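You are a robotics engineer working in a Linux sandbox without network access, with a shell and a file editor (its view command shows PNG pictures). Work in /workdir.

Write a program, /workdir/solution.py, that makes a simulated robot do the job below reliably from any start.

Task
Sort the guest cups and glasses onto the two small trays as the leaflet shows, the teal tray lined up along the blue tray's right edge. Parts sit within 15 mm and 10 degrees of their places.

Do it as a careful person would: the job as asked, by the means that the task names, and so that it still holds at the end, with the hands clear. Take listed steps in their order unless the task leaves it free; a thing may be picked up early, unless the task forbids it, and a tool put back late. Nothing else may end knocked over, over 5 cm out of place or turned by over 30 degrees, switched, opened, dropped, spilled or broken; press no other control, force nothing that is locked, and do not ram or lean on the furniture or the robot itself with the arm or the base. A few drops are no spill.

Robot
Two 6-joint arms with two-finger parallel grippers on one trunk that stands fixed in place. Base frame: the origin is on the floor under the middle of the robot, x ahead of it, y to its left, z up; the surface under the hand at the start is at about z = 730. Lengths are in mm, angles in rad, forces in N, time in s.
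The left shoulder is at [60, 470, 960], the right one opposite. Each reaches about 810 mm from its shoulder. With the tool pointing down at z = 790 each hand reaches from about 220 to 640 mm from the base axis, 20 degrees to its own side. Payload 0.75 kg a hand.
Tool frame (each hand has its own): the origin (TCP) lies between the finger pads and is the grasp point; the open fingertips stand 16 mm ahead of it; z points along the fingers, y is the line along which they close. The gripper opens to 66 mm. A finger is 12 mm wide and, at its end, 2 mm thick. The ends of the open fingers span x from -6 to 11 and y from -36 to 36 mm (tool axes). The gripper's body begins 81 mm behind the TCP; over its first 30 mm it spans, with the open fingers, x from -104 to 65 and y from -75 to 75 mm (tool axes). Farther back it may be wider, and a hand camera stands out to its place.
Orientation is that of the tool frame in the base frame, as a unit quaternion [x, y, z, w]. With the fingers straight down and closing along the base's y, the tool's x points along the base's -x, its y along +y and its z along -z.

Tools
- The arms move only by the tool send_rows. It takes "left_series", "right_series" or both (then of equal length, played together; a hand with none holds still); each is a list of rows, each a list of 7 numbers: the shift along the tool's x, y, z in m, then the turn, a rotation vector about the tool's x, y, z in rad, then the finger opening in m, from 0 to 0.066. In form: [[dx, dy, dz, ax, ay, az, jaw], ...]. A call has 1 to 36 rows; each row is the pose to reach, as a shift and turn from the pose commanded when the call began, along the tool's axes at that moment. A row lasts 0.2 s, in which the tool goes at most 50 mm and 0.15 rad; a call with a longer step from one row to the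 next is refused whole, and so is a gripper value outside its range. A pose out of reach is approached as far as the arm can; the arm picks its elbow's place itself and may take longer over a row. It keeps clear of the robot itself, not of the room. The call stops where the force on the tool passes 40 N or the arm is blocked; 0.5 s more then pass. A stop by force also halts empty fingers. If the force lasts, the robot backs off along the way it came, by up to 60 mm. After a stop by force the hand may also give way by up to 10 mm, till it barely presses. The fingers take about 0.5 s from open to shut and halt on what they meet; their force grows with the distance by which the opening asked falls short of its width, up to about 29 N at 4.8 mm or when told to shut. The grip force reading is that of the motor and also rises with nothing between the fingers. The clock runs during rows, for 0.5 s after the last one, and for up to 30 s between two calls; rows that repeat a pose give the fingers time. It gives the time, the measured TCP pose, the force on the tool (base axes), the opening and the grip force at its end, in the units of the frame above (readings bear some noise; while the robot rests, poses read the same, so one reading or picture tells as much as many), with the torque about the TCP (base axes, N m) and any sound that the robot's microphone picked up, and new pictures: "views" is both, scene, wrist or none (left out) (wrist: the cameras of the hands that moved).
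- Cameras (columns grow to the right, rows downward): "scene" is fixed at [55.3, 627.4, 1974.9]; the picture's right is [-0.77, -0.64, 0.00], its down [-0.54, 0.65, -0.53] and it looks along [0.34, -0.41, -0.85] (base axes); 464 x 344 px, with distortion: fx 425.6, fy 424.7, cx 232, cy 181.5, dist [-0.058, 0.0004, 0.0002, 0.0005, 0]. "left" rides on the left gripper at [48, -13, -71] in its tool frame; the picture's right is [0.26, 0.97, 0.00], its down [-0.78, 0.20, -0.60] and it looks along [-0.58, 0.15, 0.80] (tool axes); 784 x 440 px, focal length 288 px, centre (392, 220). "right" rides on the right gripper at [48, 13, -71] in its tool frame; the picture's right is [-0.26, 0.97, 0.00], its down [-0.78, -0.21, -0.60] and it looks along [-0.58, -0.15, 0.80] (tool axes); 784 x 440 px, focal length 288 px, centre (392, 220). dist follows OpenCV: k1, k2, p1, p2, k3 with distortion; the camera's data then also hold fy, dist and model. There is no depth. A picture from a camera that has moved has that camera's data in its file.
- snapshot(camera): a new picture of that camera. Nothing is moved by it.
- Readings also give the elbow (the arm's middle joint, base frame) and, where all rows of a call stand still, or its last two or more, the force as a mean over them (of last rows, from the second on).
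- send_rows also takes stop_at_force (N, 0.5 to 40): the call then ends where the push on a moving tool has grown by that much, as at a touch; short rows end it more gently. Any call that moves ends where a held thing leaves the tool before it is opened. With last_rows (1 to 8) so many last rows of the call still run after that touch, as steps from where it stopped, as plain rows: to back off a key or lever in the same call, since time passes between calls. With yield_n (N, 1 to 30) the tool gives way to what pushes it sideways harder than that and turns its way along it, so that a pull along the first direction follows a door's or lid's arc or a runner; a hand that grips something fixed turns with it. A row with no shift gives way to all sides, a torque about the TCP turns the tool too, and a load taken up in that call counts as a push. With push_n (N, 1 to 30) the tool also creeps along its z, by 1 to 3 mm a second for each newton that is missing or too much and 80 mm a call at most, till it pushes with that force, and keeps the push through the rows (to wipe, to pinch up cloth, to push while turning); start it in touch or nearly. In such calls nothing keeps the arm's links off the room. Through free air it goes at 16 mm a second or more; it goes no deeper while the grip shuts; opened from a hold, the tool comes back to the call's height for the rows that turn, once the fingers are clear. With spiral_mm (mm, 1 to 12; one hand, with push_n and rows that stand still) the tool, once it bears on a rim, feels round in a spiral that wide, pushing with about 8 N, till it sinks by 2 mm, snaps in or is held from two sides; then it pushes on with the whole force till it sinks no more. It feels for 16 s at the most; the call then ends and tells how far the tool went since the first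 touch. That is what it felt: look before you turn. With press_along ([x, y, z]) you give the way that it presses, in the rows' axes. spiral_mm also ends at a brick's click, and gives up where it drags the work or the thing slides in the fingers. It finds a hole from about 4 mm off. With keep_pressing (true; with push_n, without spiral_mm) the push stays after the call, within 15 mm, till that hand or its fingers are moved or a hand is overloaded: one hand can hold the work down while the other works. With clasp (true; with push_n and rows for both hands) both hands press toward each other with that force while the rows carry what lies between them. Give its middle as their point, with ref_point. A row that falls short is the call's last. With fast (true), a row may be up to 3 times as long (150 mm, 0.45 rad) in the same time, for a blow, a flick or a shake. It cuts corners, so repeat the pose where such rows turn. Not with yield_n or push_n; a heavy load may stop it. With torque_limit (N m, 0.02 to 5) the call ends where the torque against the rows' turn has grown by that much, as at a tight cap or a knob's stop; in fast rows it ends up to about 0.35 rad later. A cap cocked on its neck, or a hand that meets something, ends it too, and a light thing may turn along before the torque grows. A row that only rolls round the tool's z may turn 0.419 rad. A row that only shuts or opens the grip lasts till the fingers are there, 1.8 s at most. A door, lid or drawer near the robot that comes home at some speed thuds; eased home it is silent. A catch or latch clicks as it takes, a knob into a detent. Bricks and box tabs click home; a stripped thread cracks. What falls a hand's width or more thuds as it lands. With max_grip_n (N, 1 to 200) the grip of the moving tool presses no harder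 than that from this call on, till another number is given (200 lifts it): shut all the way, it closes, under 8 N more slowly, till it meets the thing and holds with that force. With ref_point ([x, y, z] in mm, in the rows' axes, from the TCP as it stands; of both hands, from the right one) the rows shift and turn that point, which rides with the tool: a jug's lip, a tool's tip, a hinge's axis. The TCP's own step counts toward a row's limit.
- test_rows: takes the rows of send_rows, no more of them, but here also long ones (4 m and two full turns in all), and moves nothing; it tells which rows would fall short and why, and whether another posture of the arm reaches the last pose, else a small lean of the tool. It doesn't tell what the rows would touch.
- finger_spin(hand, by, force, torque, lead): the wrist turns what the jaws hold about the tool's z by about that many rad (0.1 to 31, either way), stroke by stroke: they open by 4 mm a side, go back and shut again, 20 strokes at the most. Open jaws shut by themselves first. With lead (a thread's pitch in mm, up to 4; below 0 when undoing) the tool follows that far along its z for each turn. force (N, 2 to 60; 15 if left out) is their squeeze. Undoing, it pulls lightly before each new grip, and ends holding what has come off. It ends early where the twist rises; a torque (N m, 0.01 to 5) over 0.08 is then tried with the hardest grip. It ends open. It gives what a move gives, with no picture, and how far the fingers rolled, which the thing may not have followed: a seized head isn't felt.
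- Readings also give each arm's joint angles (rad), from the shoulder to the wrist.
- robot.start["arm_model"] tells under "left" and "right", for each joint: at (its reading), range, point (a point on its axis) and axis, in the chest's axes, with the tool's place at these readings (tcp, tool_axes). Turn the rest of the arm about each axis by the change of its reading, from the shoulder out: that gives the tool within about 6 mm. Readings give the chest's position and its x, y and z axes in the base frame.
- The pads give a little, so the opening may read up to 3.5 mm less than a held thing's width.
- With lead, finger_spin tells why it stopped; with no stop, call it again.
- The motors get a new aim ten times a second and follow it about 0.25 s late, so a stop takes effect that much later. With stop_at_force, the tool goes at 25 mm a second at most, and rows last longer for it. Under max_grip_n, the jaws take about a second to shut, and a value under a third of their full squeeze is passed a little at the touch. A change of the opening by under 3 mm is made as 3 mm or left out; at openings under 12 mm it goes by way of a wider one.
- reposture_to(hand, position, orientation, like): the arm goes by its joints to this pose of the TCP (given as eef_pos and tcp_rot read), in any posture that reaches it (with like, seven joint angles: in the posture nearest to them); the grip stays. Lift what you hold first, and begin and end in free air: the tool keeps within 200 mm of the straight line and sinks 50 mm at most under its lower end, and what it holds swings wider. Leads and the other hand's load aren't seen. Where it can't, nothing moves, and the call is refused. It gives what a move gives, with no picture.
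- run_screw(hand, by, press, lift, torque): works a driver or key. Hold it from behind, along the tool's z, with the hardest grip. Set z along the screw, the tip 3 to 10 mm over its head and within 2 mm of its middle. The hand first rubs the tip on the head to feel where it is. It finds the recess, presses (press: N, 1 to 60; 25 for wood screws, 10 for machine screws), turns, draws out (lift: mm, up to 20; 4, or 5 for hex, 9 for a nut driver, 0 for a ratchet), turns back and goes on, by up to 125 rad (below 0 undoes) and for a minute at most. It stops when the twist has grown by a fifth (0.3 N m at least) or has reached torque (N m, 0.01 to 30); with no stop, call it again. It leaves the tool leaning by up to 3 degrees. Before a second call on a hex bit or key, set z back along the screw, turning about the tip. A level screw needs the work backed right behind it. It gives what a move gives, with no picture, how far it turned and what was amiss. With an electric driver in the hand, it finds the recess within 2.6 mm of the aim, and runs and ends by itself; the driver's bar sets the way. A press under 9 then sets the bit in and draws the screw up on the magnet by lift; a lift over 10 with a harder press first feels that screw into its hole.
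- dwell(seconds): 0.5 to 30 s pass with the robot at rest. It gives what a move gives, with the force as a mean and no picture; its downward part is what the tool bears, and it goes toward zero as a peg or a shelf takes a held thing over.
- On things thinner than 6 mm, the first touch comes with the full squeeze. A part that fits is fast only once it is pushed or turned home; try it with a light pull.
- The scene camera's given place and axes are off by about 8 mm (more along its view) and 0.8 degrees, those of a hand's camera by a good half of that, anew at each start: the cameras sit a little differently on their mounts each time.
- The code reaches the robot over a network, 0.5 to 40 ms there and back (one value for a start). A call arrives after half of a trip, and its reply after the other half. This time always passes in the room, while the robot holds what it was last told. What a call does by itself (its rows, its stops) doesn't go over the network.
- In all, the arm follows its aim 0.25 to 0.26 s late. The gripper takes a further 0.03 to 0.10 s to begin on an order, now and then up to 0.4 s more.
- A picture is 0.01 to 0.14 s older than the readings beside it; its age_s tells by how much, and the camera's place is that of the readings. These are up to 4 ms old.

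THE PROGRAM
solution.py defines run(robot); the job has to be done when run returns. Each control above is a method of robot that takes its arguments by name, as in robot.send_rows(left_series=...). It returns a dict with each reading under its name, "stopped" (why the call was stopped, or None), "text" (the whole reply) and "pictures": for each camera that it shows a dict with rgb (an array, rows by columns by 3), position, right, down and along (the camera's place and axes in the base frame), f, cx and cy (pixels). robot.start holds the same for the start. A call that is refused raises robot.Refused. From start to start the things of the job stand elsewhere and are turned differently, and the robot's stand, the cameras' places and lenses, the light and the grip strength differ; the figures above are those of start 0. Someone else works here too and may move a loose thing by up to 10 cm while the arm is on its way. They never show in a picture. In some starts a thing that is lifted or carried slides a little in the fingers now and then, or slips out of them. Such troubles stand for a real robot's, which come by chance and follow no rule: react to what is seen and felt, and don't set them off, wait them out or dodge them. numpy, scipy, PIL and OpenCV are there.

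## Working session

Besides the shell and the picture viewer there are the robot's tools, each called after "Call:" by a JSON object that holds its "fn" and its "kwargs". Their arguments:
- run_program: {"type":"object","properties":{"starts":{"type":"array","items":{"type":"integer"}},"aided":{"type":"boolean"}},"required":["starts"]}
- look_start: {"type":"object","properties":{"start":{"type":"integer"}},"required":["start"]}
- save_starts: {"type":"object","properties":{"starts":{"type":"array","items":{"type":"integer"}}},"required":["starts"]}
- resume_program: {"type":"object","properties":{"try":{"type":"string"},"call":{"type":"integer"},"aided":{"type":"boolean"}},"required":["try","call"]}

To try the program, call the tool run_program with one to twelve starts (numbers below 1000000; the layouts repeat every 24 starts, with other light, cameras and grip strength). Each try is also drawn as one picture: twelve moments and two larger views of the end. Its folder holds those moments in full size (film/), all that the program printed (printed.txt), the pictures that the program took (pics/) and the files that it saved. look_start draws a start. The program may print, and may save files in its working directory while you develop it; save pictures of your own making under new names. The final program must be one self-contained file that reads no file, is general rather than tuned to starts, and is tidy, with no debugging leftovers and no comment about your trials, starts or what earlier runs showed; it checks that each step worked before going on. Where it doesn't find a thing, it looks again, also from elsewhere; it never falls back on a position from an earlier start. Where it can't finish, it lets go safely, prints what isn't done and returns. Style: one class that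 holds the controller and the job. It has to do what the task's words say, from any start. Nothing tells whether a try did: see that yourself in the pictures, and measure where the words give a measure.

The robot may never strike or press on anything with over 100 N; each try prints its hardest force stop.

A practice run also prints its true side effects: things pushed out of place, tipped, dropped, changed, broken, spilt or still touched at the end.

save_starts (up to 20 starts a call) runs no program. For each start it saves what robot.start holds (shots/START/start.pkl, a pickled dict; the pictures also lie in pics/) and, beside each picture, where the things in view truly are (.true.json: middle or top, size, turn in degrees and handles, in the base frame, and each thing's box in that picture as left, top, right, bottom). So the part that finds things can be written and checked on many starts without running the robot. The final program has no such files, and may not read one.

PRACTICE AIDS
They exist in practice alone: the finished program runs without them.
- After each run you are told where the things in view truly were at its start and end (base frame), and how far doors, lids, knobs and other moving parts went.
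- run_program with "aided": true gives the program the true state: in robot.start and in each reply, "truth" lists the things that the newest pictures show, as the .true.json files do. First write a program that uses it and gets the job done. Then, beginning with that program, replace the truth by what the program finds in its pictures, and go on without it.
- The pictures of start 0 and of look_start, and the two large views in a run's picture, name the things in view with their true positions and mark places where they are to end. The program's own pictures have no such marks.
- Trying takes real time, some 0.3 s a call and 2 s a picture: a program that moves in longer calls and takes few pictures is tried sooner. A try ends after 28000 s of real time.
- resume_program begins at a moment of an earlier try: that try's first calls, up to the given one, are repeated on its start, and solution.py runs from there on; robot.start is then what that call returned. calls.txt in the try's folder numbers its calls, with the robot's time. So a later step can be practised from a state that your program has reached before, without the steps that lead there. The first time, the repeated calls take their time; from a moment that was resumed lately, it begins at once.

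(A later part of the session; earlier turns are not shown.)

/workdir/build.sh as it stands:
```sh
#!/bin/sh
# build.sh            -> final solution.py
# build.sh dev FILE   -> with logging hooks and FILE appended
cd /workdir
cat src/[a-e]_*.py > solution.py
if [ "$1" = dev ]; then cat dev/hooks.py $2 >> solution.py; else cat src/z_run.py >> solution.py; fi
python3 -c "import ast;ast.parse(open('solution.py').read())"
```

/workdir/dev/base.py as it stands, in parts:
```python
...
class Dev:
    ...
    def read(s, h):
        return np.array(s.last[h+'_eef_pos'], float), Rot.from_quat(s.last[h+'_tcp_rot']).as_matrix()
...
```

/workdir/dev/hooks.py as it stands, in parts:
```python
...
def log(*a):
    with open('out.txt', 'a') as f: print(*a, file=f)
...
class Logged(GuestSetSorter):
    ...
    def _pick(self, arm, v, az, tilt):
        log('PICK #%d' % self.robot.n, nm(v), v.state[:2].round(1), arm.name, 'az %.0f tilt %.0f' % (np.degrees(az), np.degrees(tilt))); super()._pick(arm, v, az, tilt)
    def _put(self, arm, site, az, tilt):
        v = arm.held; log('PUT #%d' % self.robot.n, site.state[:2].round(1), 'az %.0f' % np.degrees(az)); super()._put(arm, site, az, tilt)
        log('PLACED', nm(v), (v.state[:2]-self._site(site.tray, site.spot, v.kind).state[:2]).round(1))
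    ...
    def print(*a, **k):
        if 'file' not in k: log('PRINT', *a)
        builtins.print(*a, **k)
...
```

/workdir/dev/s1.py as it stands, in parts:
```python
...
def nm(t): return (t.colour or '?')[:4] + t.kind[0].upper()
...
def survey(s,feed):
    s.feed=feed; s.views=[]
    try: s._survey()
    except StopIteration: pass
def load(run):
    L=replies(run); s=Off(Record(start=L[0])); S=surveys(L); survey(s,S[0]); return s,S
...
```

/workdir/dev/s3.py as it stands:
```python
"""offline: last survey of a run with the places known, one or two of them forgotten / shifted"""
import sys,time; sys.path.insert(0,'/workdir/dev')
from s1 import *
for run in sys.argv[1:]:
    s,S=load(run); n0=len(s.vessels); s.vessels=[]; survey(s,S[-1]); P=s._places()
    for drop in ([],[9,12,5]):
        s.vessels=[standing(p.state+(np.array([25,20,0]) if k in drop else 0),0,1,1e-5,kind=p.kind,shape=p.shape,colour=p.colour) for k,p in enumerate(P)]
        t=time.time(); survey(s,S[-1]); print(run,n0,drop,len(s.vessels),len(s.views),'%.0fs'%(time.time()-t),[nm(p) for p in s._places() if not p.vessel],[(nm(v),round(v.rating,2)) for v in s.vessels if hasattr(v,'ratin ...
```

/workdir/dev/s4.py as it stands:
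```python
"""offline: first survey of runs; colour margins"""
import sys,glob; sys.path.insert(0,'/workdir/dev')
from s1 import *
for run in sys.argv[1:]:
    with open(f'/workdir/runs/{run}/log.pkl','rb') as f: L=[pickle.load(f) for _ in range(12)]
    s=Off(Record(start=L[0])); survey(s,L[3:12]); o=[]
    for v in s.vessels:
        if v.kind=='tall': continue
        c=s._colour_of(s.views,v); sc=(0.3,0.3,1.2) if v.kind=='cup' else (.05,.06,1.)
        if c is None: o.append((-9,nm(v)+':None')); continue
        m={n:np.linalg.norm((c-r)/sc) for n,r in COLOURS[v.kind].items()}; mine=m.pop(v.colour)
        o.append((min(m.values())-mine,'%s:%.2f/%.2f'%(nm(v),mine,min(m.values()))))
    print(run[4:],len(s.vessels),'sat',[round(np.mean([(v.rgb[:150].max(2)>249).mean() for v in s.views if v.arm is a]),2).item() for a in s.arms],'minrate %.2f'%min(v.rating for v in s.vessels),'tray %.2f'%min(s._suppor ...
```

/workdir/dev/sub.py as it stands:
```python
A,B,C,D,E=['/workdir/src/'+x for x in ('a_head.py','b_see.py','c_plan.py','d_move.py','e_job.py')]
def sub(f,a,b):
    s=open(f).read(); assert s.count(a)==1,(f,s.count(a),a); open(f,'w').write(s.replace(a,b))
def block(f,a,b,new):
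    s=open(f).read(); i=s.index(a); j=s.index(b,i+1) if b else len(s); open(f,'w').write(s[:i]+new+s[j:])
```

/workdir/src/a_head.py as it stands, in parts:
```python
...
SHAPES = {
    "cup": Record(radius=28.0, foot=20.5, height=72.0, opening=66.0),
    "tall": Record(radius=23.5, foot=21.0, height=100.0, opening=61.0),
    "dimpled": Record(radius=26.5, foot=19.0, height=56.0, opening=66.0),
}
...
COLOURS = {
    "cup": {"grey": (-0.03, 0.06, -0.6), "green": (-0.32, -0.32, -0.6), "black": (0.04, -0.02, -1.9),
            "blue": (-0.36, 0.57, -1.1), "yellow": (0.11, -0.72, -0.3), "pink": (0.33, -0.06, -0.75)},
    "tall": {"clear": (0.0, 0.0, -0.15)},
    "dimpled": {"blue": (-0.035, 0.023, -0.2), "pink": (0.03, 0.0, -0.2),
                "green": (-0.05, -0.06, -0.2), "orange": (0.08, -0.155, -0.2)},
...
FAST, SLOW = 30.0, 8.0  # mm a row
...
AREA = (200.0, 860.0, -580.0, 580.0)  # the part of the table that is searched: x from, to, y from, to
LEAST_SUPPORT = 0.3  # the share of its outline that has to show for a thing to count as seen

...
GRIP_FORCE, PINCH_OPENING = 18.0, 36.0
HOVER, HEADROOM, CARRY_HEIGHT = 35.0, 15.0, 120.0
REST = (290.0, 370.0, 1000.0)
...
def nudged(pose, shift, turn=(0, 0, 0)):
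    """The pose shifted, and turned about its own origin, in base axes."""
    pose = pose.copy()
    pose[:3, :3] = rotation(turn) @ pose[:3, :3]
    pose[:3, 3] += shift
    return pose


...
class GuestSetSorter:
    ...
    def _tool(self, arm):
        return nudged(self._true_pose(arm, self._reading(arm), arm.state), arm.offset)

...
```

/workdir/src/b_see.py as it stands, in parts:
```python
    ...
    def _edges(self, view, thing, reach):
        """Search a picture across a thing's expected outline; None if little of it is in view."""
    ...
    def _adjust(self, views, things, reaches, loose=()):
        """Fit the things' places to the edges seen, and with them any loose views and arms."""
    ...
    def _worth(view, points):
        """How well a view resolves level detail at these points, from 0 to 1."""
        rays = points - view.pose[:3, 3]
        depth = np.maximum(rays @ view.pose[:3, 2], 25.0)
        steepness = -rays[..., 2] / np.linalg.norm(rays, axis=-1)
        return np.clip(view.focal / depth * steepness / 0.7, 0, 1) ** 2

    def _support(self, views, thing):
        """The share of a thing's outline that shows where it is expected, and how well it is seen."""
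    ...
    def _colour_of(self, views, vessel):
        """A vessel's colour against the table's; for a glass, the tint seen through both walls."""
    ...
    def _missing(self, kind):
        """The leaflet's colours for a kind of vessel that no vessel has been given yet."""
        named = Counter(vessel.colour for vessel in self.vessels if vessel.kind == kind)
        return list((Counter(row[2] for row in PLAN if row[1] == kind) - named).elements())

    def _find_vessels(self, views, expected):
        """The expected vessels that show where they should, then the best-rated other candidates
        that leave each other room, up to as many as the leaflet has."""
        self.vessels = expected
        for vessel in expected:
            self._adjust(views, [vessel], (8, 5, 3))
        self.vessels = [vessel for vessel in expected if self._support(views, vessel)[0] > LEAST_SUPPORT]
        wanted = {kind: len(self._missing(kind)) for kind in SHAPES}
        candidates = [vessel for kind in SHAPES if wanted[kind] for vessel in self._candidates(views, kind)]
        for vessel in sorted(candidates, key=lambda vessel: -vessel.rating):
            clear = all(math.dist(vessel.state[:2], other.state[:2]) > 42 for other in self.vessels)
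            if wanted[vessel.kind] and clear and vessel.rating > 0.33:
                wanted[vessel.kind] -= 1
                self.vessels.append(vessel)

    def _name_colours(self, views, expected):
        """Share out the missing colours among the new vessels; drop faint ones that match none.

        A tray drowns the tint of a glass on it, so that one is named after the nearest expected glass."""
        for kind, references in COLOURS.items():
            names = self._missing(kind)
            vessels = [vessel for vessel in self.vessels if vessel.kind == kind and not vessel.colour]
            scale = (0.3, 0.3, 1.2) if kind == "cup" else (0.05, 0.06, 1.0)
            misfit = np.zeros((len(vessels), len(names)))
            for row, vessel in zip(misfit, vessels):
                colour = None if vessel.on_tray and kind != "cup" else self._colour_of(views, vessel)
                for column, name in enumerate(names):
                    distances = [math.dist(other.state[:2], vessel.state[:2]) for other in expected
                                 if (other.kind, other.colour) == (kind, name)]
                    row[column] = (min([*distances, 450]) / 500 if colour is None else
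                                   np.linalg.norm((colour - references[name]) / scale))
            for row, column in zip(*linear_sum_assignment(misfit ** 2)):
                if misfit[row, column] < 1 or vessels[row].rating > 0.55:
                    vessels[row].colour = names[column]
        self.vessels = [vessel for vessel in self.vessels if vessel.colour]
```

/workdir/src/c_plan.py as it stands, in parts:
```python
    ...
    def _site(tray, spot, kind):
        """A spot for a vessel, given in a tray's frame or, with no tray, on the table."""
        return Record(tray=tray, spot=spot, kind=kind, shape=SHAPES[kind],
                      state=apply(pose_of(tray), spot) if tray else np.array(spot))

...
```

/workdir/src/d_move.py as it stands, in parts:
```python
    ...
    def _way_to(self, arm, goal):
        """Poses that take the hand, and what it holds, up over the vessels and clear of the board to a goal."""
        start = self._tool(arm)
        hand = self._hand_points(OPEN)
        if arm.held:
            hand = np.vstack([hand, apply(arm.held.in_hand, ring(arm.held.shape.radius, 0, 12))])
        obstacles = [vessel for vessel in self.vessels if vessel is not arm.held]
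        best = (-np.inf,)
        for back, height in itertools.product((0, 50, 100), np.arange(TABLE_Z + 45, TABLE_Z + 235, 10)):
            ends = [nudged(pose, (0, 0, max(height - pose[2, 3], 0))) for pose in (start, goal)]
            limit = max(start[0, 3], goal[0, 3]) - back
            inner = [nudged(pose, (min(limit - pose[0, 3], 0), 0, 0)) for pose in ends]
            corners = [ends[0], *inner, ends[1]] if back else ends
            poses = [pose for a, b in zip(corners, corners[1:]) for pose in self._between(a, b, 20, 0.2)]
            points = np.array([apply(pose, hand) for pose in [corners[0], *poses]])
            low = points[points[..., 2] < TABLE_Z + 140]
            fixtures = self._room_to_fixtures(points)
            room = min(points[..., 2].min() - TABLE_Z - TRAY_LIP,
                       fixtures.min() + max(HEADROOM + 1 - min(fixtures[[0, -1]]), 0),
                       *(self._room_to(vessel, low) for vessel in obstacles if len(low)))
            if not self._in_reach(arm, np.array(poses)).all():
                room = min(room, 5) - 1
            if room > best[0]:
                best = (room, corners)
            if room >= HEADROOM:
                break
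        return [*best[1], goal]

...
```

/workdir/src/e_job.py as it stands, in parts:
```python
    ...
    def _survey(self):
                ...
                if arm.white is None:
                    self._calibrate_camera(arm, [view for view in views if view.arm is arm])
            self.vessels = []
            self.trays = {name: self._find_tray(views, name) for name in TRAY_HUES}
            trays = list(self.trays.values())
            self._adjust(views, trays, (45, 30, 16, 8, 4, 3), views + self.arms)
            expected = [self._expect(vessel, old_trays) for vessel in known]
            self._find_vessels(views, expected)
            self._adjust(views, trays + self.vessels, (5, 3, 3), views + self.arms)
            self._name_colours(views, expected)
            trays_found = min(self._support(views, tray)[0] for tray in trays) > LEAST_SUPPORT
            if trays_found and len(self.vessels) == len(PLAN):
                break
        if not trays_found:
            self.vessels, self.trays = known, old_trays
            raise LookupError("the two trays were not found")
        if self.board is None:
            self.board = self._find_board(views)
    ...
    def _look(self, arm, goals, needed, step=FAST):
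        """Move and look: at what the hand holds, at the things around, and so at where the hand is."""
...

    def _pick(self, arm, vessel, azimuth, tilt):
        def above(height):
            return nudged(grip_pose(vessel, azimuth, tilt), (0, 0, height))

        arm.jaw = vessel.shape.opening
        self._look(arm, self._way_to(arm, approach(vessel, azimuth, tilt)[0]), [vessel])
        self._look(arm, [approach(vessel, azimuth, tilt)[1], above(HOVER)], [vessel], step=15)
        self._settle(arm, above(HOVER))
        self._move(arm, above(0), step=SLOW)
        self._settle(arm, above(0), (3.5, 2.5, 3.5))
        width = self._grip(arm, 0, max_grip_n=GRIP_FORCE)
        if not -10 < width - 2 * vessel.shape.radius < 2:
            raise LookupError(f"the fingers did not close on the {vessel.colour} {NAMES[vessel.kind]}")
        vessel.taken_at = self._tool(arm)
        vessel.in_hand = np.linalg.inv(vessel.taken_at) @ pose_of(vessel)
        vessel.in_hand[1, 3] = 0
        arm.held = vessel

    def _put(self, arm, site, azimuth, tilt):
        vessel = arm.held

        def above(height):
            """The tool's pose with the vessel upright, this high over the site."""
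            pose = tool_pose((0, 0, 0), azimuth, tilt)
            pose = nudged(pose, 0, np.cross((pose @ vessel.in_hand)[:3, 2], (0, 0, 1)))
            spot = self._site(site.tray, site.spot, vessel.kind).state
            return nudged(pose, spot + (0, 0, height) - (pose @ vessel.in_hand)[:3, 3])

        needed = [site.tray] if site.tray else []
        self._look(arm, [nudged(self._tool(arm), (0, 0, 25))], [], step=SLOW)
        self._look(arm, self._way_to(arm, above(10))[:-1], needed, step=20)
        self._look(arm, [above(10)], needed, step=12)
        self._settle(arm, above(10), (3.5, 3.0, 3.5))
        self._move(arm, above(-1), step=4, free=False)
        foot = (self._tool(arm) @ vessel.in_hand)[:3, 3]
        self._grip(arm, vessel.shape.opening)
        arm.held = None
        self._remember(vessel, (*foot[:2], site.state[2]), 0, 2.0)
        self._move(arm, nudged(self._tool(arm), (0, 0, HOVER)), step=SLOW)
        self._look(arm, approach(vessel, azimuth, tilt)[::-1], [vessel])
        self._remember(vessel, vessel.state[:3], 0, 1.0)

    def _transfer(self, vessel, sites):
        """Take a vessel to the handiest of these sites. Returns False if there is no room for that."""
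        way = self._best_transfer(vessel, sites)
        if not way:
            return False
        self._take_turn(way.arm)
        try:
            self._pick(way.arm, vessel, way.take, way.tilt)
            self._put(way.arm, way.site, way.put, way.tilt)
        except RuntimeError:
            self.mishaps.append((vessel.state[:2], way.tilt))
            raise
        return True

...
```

```bash
cd /workdir && export OMP_NUM_THREADS=1 && cat > dev/s5.py <<'P'
"""offline: first survey of runs; best false candidates"""
import sys,glob; sys.path.insert(0,'/workdir/dev')
from s1 import *
class O2(Off):
    def _candidates(s,views,kind):
        f=super()._candidates(views,kind); s.cand+=f; return f
for run in sys.argv[1:]:
    with open(f'/workdir/runs/{run}/log.pkl','rb') as f: L=[pickle.load(f) for _ in range(12)]
    s=O2(Record(start=L[0])); s.cand=[]; survey(s,L[3:12]); o=[]
    far=[c for c in s.cand if all(math.dist(c.state[:2],v.state[:2])>42 for v in s.vessels)]
    near=[(c.rating-v.rating,c.kind[0]+'>'+nm(v)) for c in s.cand for v in s.vessels if c is not v and math.dist(c.state[:2],v.state[:2])<=42]
    for c in sorted(far,key=lambda c:-c.rating)[:1]:
        col=s._colour_of(s.views,c); sc=(0.3,0.3,1.2) if c.kind=='cup' else (.05,.06,1.)
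        o.append('%s(%d,%d)%.2f m%.1f'%(c.kind[0],*c.state[:2],c.rating,9 if col is None else min(np.linalg.norm((col-r)/sc) for r in COLOURS[c.kind].values())))
    w=min(s.vessels,key=lambda v:v.rating)
    print(run[9:],*o,'| near %.2f %s'%max(near),'| weakest %s(%d,%d)%.2f'%(nm(w),*w.state[:2],w.rating),end='\n')
P
python3 dev/s5.py $(cd runs; ls -d 015_* 012_* 011_* | grep -v -E "012_start(39|52)")
```

```text
26 t(739,109)0.27 m0.2 | near -0.38 d>cleaT | weakest blueC(784,351)0.58
30 t(793,65)0.29 m0.2 | near -0.44 c>blueD | weakest yellC(689,348)0.56
39 c(434,551)0.32 m1.4 | near -0.36 t>pinkD | weakest oranD(768,-253)0.53
44 c(435,547)0.35 m1.7 | near -0.41 d>cleaT | weakest pinkC(404,-454)0.52
52 t(333,34)0.38 m0.1 | near -0.22 t>pinkD | weakest oranD(712,-167)0.42
60 t(423,536)0.46 m0.2 | near -0.32 t>pinkD | weakest greeD(514,-436)0.58
66 t(426,562)0.31 m0.0 | near -0.29 t>pinkD | weakest yellC(704,416)0.53
71 c(432,551)0.33 m1.6 | near -0.49 d>cleaT | weakest yellC(696,266)0.63
37 t(342,-18)0.41 m0.2 | near -0.46 c>blueC | weakest pinkC(382,-431)0.56
45 c(434,548)0.32 m1.6 | near -0.39 c>pinkD | weakest blacC(598,-351)0.60
49 t(852,288)0.31 m0.2 | near -0.35 t>pinkD | weakest pinkC(410,-445)0.52
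51 t(797,-75)0.32 m0.2 | near -0.41 c>blueD | weakest yellC(692,330)0.51
53 c(427,551)0.30 m1.7 | near -0.38 t>pinkD | weakest greeC(386,455)0.59
55 t(812,189)0.33 m0.2 | near -0.37 t>pinkD | weakest pinkC(407,-443)0.54
57 d(423,551)0.31 m9.0 | near -0.40 c>blueD | weakest blueC(707,427)0.61
58 c(418,537)0.25 m1.3 | near -0.38 c>oranD | weakest pinkC(386,-378)0.54
108 t(844,286)0.31 m0.2 | near -0.40 c>blueD | weakest pinkC(310,-421)0.59
114 t(427,560)0.35 m0.1 | near -0.32 t>pinkD | weakest pinkC(409,-382)0.47
119 c(430,550)0.30 m1.6 | near -0.37 t>greeD | weakest blueC(682,420)0.54
72 c(436,550)0.37 m9.0 | near -0.33 d>cleaT | weakest yellC(704,323)0.56
80 c(421,533)0.27 m1.5 | near -0.48 c>blueD | weakest pinkC(425,-445)0.52
83 t(763,236)0.30 m0.2 | near -0.37 t>pinkD | weakest pinkC(348,-436)0.50
86 d(422,550)0.27 m9.0 | near -0.33 d>cleaT | weakest pinkC(417,-440)0.55
88 c(433,549)0.36 m1.7 | near -0.10 t>pinkD | weakest pinkC(426,-343)0.57
89 d(425,548)0.33 m9.0 | near -0.42 t>pinkD | weakest blueC(667,412)0.59
91 c(435,550)0.38 m1.3 | near -0.44 d>cleaT | weakest pinkC(380,-425)0.64
94 c(429,548)0.30 m1.4 | near -0.43 d>cleaT | weakest pinkC(403,-437)0.53
98 t(758,105)0.25 m0.3 | near -0.44 d>cleaT | weakest blacC(597,-342)0.54
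```

```bash
cd /workdir && export OMP_NUM_THREADS=1 && cat > dev/s6.py <<'P'
import sys,glob; sys.path.insert(0,'/workdir/dev')
from s1 import *
class O2(Off):
    def _candidates(s,views,kind):
        f=super()._candidates(views,kind); s.cand+=f; return f
for run,spot in (('015_start88',(331,-369)),('011_start52',(712,-167)),('011_start52',(333,34)),('011_start60',(423,536))):
    with open(f'/workdir/runs/{run}/log.pkl','rb') as f: L=[pickle.load(f) for _ in range(12)]
    s=O2(Record(start=L[0])); s.cand=[]; survey(s,L[3:12])
    for c in s.cand:
        if math.dist(c.state[:2],spot)<45:
            o=[]
            for i,v in enumerate(s.views):
                e=s._edges(v,c,3)
                if e: o.append('%d%s %.2f/%.2f'%(i//2,v.arm.name[0],e.hits/e.count,e.share*s._worth(v,c.state[:3]+(0,0,c.shape.height))))
            print(run,c.kind,c.state[:2].round(),'%.2f'%c.rating,'sup %.2f/%.2f'%s._support(s.views,c),*o)
P
python3 dev/s6.py
```

```text
015_start88 cup [ 328. -372.] 0.35 sup 0.26/1.59 0r 0.27/0.33 1r 0.18/0.26 2r 0.28/1.00
015_start88 tall [ 319. -368.] 0.51 sup 0.45/1.00 2r 0.45/1.00
015_start88 dimpled [ 332. -370.] 0.61 sup 0.99/1.70 0r 0.92/0.30 1r 1.00/0.40 2r 1.00/1.00
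011_start52 dimpled [ 712. -168.] 0.42 sup 0.80/3.06 0l 0.70/0.10 1l 0.53/0.06 1r 0.57/0.11 2r 0.78/0.16 4r 1.00/0.20 5r 0.80/1.00 6r 0.68/0.30 7r 0.80/0.74 8r 0.90/0.39
011_start52 tall [334.  34.] 0.38 sup 0.44/0.45 1l 0.44/0.45
011_start52 dimpled [357.   6.] 0.21 sup 0.20/1.36 0l 0.08/0.30 0r 0.00/0.29 1l 0.47/0.47 2l 0.08/0.31
011_start60 cup [423. 535.] 0.23 sup 0.16/1.93 3l 0.02/1.00 6l 0.09/0.39 8l 0.48/0.54
011_start60 tall [424. 537.] 0.46 sup 0.23/1.49 3l 0.30/1.00 6l 0.09/0.19 8l 0.07/0.31
011_start60 dimpled [426. 547.] 0.29 sup 0.16/2.07 3l 0.17/1.00 6l 0.08/0.42 8l 0.17/0.64
```

```bash
cd /workdir && export OMP_NUM_THREADS=1 && cat > dev/s7.py <<'P'
import sys,glob; sys.path.insert(0,'/workdir/dev')
from s1 import *
class O2(Off):
    def _candidates(s,views,kind):
        f=super()._candidates(views,kind); s.cand+=f
        for c in f: c.su,c.se=s._support(views,c); c.sc=2*(c.rating+.15*(kind=='cup'))-c.su
        return f
R=[]
for run in sys.argv[1:]:
    with open(f'/workdir/runs/{run}/log.pkl','rb') as f: L=[pickle.load(f) for _ in range(12)]
    s=O2(Record(start=L[0])); s.cand=[]; survey(s,L[3:12])
    for c in s.cand: R.append((run,c.kind,any(c is v for v in s.vessels),c.sc,c.su,c.se,*c.state[:2]))
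pickle.dump(R,open('v/s7.pkl','wb'))
P
python3 dev/s7.py $(cd runs; ls -d 015_* 012_* 011_* | grep -v -E "012_start(39|52)"); python3 - <<'P'
import pickle,numpy as np
R=pickle.load(open('/workdir/v/s7.pkl','rb'))
for name,f in (('mean',lambda r:(r[3]+r[4])/2),('sup',lambda r:r[4]),('shr',lambda r:r[4]*r[5]/(r[5]+.3)),('mix',lambda r:.2*r[3]+.8*r[4]*r[5]/(r[5]+.3))):
    print(name,end=': ')
    for k in ('cup','tall','dimpled'):
        t=sorted(f(r) for r in R if r[1]==k and r[2]); g=sorted(f(r) for r in R if r[1]==k and not r[2])
        print(k,np.round(t[:3],2),np.round(g[-3:],2),end=' | ')
    print()
P
```

```text
mean: cup [0.62 0.65 0.66] [0.54 0.56 0.57] | tall [0.58 0.59 0.59] [0.49 0.51 0.53] | dimpled [0.42 0.52 0.53] [0.33 0.33 0.35] | 
sup: cup [0.44 0.44 0.45] [0.37 0.38 0.41] | tall [0.51 0.51 0.52] [0.55 0.57 0.63] | dimpled [0.38 0.47 0.51] [0.37 0.4  0.45] | 
shr: cup [0.39 0.4  0.4 ] [0.3  0.34 0.34] | tall [0.46 0.47 0.48] [0.4  0.42 0.53] | dimpled [0.35 0.42 0.44] [0.32 0.34 0.37] | 
mix: cup [0.49 0.5  0.5 ] [0.37 0.39 0.4 ] | tall [0.51 0.52 0.52] [0.42 0.44 0.48] | dimpled [0.37 0.45 0.48] [0.31 0.33 0.35] | 
```

```bash
cd /workdir && export OMP_NUM_THREADS=1 && python3 - <<'P'
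import sys; sys.path.insert(0,'dev')
from sub import *
block(B,"    def _find_vessels(self, views, expected):","    def _name_colours(",'''    def _add_vessels(self, views):
        """Add the best-rated candidates that leave each other room, up to as many as the leaflet has."""
        wanted = {kind: len(self._missing(kind)) - sum(v.kind == kind and not v.colour for v in self.vessels)
                  for kind in SHAPES}
        candidates = [vessel for kind in SHAPES if wanted[kind] for vessel in self._candidates(views, kind)]
        for vessel in sorted(candidates, key=lambda vessel: -vessel.rating):
            clear = all(math.dist(vessel.state[:2], other.state[:2]) > 42 for other in self.vessels)
            if wanted[vessel.kind] and clear and vessel.rating > LEAST_SUPPORT:
                wanted[vessel.kind] -= 1
                self.vessels.append(vessel)

    def _find_vessels(self, views, expected):
        """Confirm the expected vessels and search for the rest; keep those that show clearly
        once the views have been fitted to them all."""
        def confirmed():
            return [vessel for vessel in self.vessels if self._support(views, vessel)[0] > CLEAR_SUPPORT]

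        self.vessels = expected
        for vessel in expected:
            self._adjust(views, [vessel], (8, 5, 3))
        for _ in range(2):
            self.vessels = confirmed()
            self._add_vessels(views)
            self._adjust(views, [*self.trays.values(), *self.vessels], (5, 3, 3), views + self.arms)
        self.vessels = confirmed()

''')
sub(B,"if misfit[row, column] < 1 or vessels[row].rating > 0.55:","if misfit[row, column] < 1.3:")
sub(B,"drop faint ones that match none.","drop those that match none.")
sub(E,'''            self._adjust(views, trays + self.vessels, (5, 3, 3), views + self.arms)
            self._name''','''            self._name''')
sub(A,"LEAST_SUPPORT = 0.3  # the share of its outline that has to show for a thing to count as seen","LEAST_SUPPORT, CLEAR_SUPPORT = 0.3, 0.45  # shares of a thing's outline that show where it is thought to be")
sub('/workdir/dev/s4.py',"'minrate %.2f'%min(v.rating for v in s.vessels)","'minsup %.2f %s'%min((s._support(s.views,v)[0],nm(v)) for v in s.vessels)")
sub('/workdir/dev/s4.py',"sorted(o)[:3]","sorted(o)[:1]")
P
python3 dev/s4.py $(cd runs; ls -d 015_* 012_* 011_* | grep -v -E "012_start(39|52)") | awk '{print $1,$2,$7,$8,$11}' | tr '\n' ';'; echo; python3 dev/s3.py 012_start51 015_start89
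```

```text
start26 16 0.68 pinkC pinkD:0.67/0.91;start30 16 0.74 greyC pinkC:0.39/1.04;start39 16 0.72 blacC pinkC:0.31/1.08;start44 16 0.61 greyC pinkD:0.63/1.02;start52 16 0.64 blacC blacC:0.12/1.09;start60 16 0.69 blacC greeC:0.35/1.27;start66 16 0.49 yellC greeD:0.57/0.86;start71 16 0.70 blueC greyC:0.10/1.05;start37 16 0.76 greyC pinkC:0.27/1.12;start45 16 0.73 greyC blacC:0.17/1.05;start49 16 0.70 greyC pinkC:0.26/1.16;start51 16 0.59 yellC pinkD:0.58/1.07;start53 16 0.69 greyC pinkC:0.94/1.73;start55 16 0.72 greyC greeD:0.33/1.29;start57 16 0.68 blueC blueD:0.26/1.15;start58 16 0.57 blacC pinkC:0.35/1.06;start108 16 0.72 pinkC greeD:0.38/1.20;start114 16 0.64 blueC greeD:0.53/0.96;start119 16 0.59 blacC greyC:0.09/1.05;start72 16 0.66 greyC pinkC:0.33/1.04;start80 16 0.62 yellC pinkC:0.27/1.11;start83 16 0.62 pinkC blueD:0.23/1.16;start86 16 0.64 blueC greeD:0.27/1.23;start88 16 0.67 blacC pinkC:0.21/1.13;start89 16 0.62 greyC greeD:0.48/1.17;start91 16 0.75 greyC pinkD:0.40/1.14;start94 16 0.59 blueC pinkD:0.33/1.18;start98 16 0.71 greyC pinkD:0.50/1.02;
012_start51 16 [] 16 18 8s [] [('yellC', np.float64(0.48)), ('pinkC', np.float64(0.39))]
012_start51 16 [9, 12, 5] 16 18 10s [] [('blueD', np.float64(0.73)), ('pinkD', np.float64(0.69)), ('blueC', np.float64(0.54)), ('yellC', np.float64(0.48)), ('pinkC', np.float64(0.38))]
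015_start89 16 [] 16 18 4s [] []
015_start89 16 [9, 12, 5] 16 18 8s [] [('blueD', np.float64(0.73)), ('pinkD', np.float64(0.73)), ('pinkC', np.float64(0.48))]
```

```bash
cd /workdir && export OMP_NUM_THREADS=1 && python3 - <<'P'
import sys; sys.path.insert(0,'dev')
from sub import *
sub(B,'''        """Confirm the expected vessels and search for the rest; keep those that show clearly
        once the views have been fitted to them all."""
        def confirmed():
            return [vessel for vessel in self.vessels if self._support(views, vessel)[0] > CLEAR_SUPPORT]
''','''        """Confirm the expected vessels and search for the rest. A new glass, which has little colour
        to tell it by, has to show clearly once the views have been fitted to all vessels."""
        def confirmed():
            return [vessel for vessel in self.vessels if self._support(views, vessel)[0]
                    > (LEAST_SUPPORT if vessel.colour or vessel.kind == "cup" else CLEAR_SUPPORT)]
''')
sub(A,"= 0.3, 0.45  #","= 0.3, 0.5  #")
sub('/workdir/dev/s4.py',"nm(v)) for v in s.vessels)","nm(v)) for v in s.vessels if v.kind!='cup')")
# carrying: more headroom
sub(D,"        obstacles = [vessel for vessel in self.vessels if vessel is not arm.held]\n","        obstacles = [vessel for vessel in self.vessels if vessel is not arm.held]\n        headroom = HEADROOM + (LONGEST_SLIDE if arm.held else 0)\n")
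sub(D,"max(HEADROOM + 1 - min(","max(headroom + 1 - min(")
sub(D,"if room >= HEADROOM:","if room >= headroom:")
sub(A,"HOVER, HEADROOM, CARRY_HEIGHT = 35.0, 15.0, 120.0","HOVER, HEADROOM, LONGEST_SLIDE, CARRY_HEIGHT = 35.0, 15.0, 12.0, 120.0")
P
python3 dev/s4.py $(cd runs; ls -d 015_* 012_* 011_* | grep -v -E "012_start(39|52)") | awk '{print $1,$2,$7,$8}' | tr '\n' ';'; echo; python3 dev/s3.py 012_start51; python3 - <<'P'
import re,glob,numpy as np
H=[]
for d in sorted(glob.glob('/workdir/runs/015_*')):
    L=open(d+'/out.txt').read().split('\n')
    for i,l in enumerate(L):
        if l.startswith('PUT'):
            z=[int(re.search(r'\[\s*\S+\s+\S+\s+(\d+)\]',x)[1]) for x in L[i+1:i+8] if re.match(r'\s+#\d+ t',x)]
            if len(z)>1: H.append(z[1]-z[0]+25)
print(np.percentile(H,[0,10,25,50,75,90,100]))
P
```

```text
start26 16 0.86 cleaT;start30 16 0.84 blueD;start39 16 0.80 oranD;start44 16 0.85 blueD;start52 16 0.79 oranD;start60 16 0.88 greeD;start66 16 0.81 cleaT;start71 16 0.86 blueD;start37 16 0.83 blueD;start45 16 0.82 blueD;start49 16 0.81 oranD;start51 16 0.85 blueD;start53 16 0.84 greeD;start55 16 0.82 blueD;start57 16 0.89 cleaT;start58 16 0.81 blueD;start108 16 0.87 blueD;start114 16 0.81 cleaT;start119 16 0.82 blueD;start72 16 0.85 blueD;start80 16 0.84 greeD;start83 16 0.85 blueD;start86 16 0.81 blueD;start88 16 0.82 greeD;start89 16 0.84 blueD;start91 16 0.83 blueD;start94 16 0.85 blueD;start98 16 0.83 greeD;
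012_start51 16 [] 16 18 3s [] []
012_start51 16 [9, 12, 5] 16 18 9s [] [('blueD', np.float64(0.73)), ('pinkD', np.float64(0.71)), ('pinkC', np.float64(0.38))]
[ 32.   37.   69.5  84.   95.5 116.  177. ]
```

```bash
cd /workdir && export OMP_NUM_THREADS=1 && python3 - <<'P'
import sys; sys.path.insert(0,'dev')
from sub import *
sub(A,"= 0.3, 0.5  #","= 0.3, 0.55  #")
sub(D,'''        start = self._tool(arm)
        hand = self''','''        start = self._tool(arm)
        if math.dist(start[:2, 3], goal[:2, 3]) < 20 and np.abs(start - goal)[:3, :3].max() < 0.15:
            return [nudged(goal, (0, 0, max(start[2, 3] - goal[2, 3], 0))), goal]
        hand = self''')
sub(E,'''        vessel.in_hand[1, 3] = 0
        arm.held = vessel
''','''        vessel.in_hand[1, 3] = 0
        arm.held = vessel
        self._look(arm, [nudged(vessel.taken_at, (0, 0, 25))], [], step=SLOW)
        return vessel.state[2] - (vessel.taken_at @ vessel.in_hand)[2, 3] < LONGEST_SLIDE
''')
sub(E,'''    def _pick(self, arm, vessel, azimuth, tilt):
''','''    def _pick(self, arm, vessel, azimuth, tilt):
        """Take a vessel by its rim and lift it a little. Returns whether the hold is fit to carry it."""
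''')
sub(E,'''    def _put(self, arm, site, azimuth, tilt):
''','''    def _put(self, arm, site, azimuth, tilt):
        """Set the held vessel down on a site, and see that it stands there."""
''')
sub(E,'''        self._look(arm, [nudged(self._tool(arm), (0, 0, 25))], [], step=SLOW)
        self._look(arm, self._way_to(arm, above(10))''','''        self._look(arm, self._way_to(arm, above(10))''')
sub(E,'''            self._pick(way.arm, vessel, way.take, way.tilt)
            self._put(way.arm, way.site, way.put, way.tilt)
''','''            if self._pick(way.arm, vessel, way.take, way.tilt):
                self._put(way.arm, way.site, way.put, way.tilt)
            else:
                self._put(way.arm, self._site(None, vessel.state[:3], vessel.kind), way.take, way.tilt)
''')
sub(E,'''        """Take a vessel to the handiest of these sites. Returns False if there is no room for that."""''','''        """Take a vessel to the handiest of these sites, or set it back if it slides as it is lifted.

        Returns False if there is no room for that."""''')
H='/workdir/dev/hooks.py'
sub(H,"np.degrees(tilt))); super()._pick(arm, v, az, tilt)","np.degrees(tilt))); ok = super()._pick(arm, v, az, tilt)\n        if not ok: log('PRINT regrip')\n        return ok")
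P
cat > dev/x4.py <<'P'
_pk = Logged._pick
def _pick_once(self, arm, v, az, tilt):
    ok = _pk(self, arm, v, az, tilt)
    self.np = getattr(self, 'np', 0) + 1
    return ok and not (self.np == 3 and self.robot.start['left_eef_pos'][0] % 1 < .3)
Logged._pick = _pick_once
P
./build.sh dev dev/x4.py
```

```text
(no output)
```

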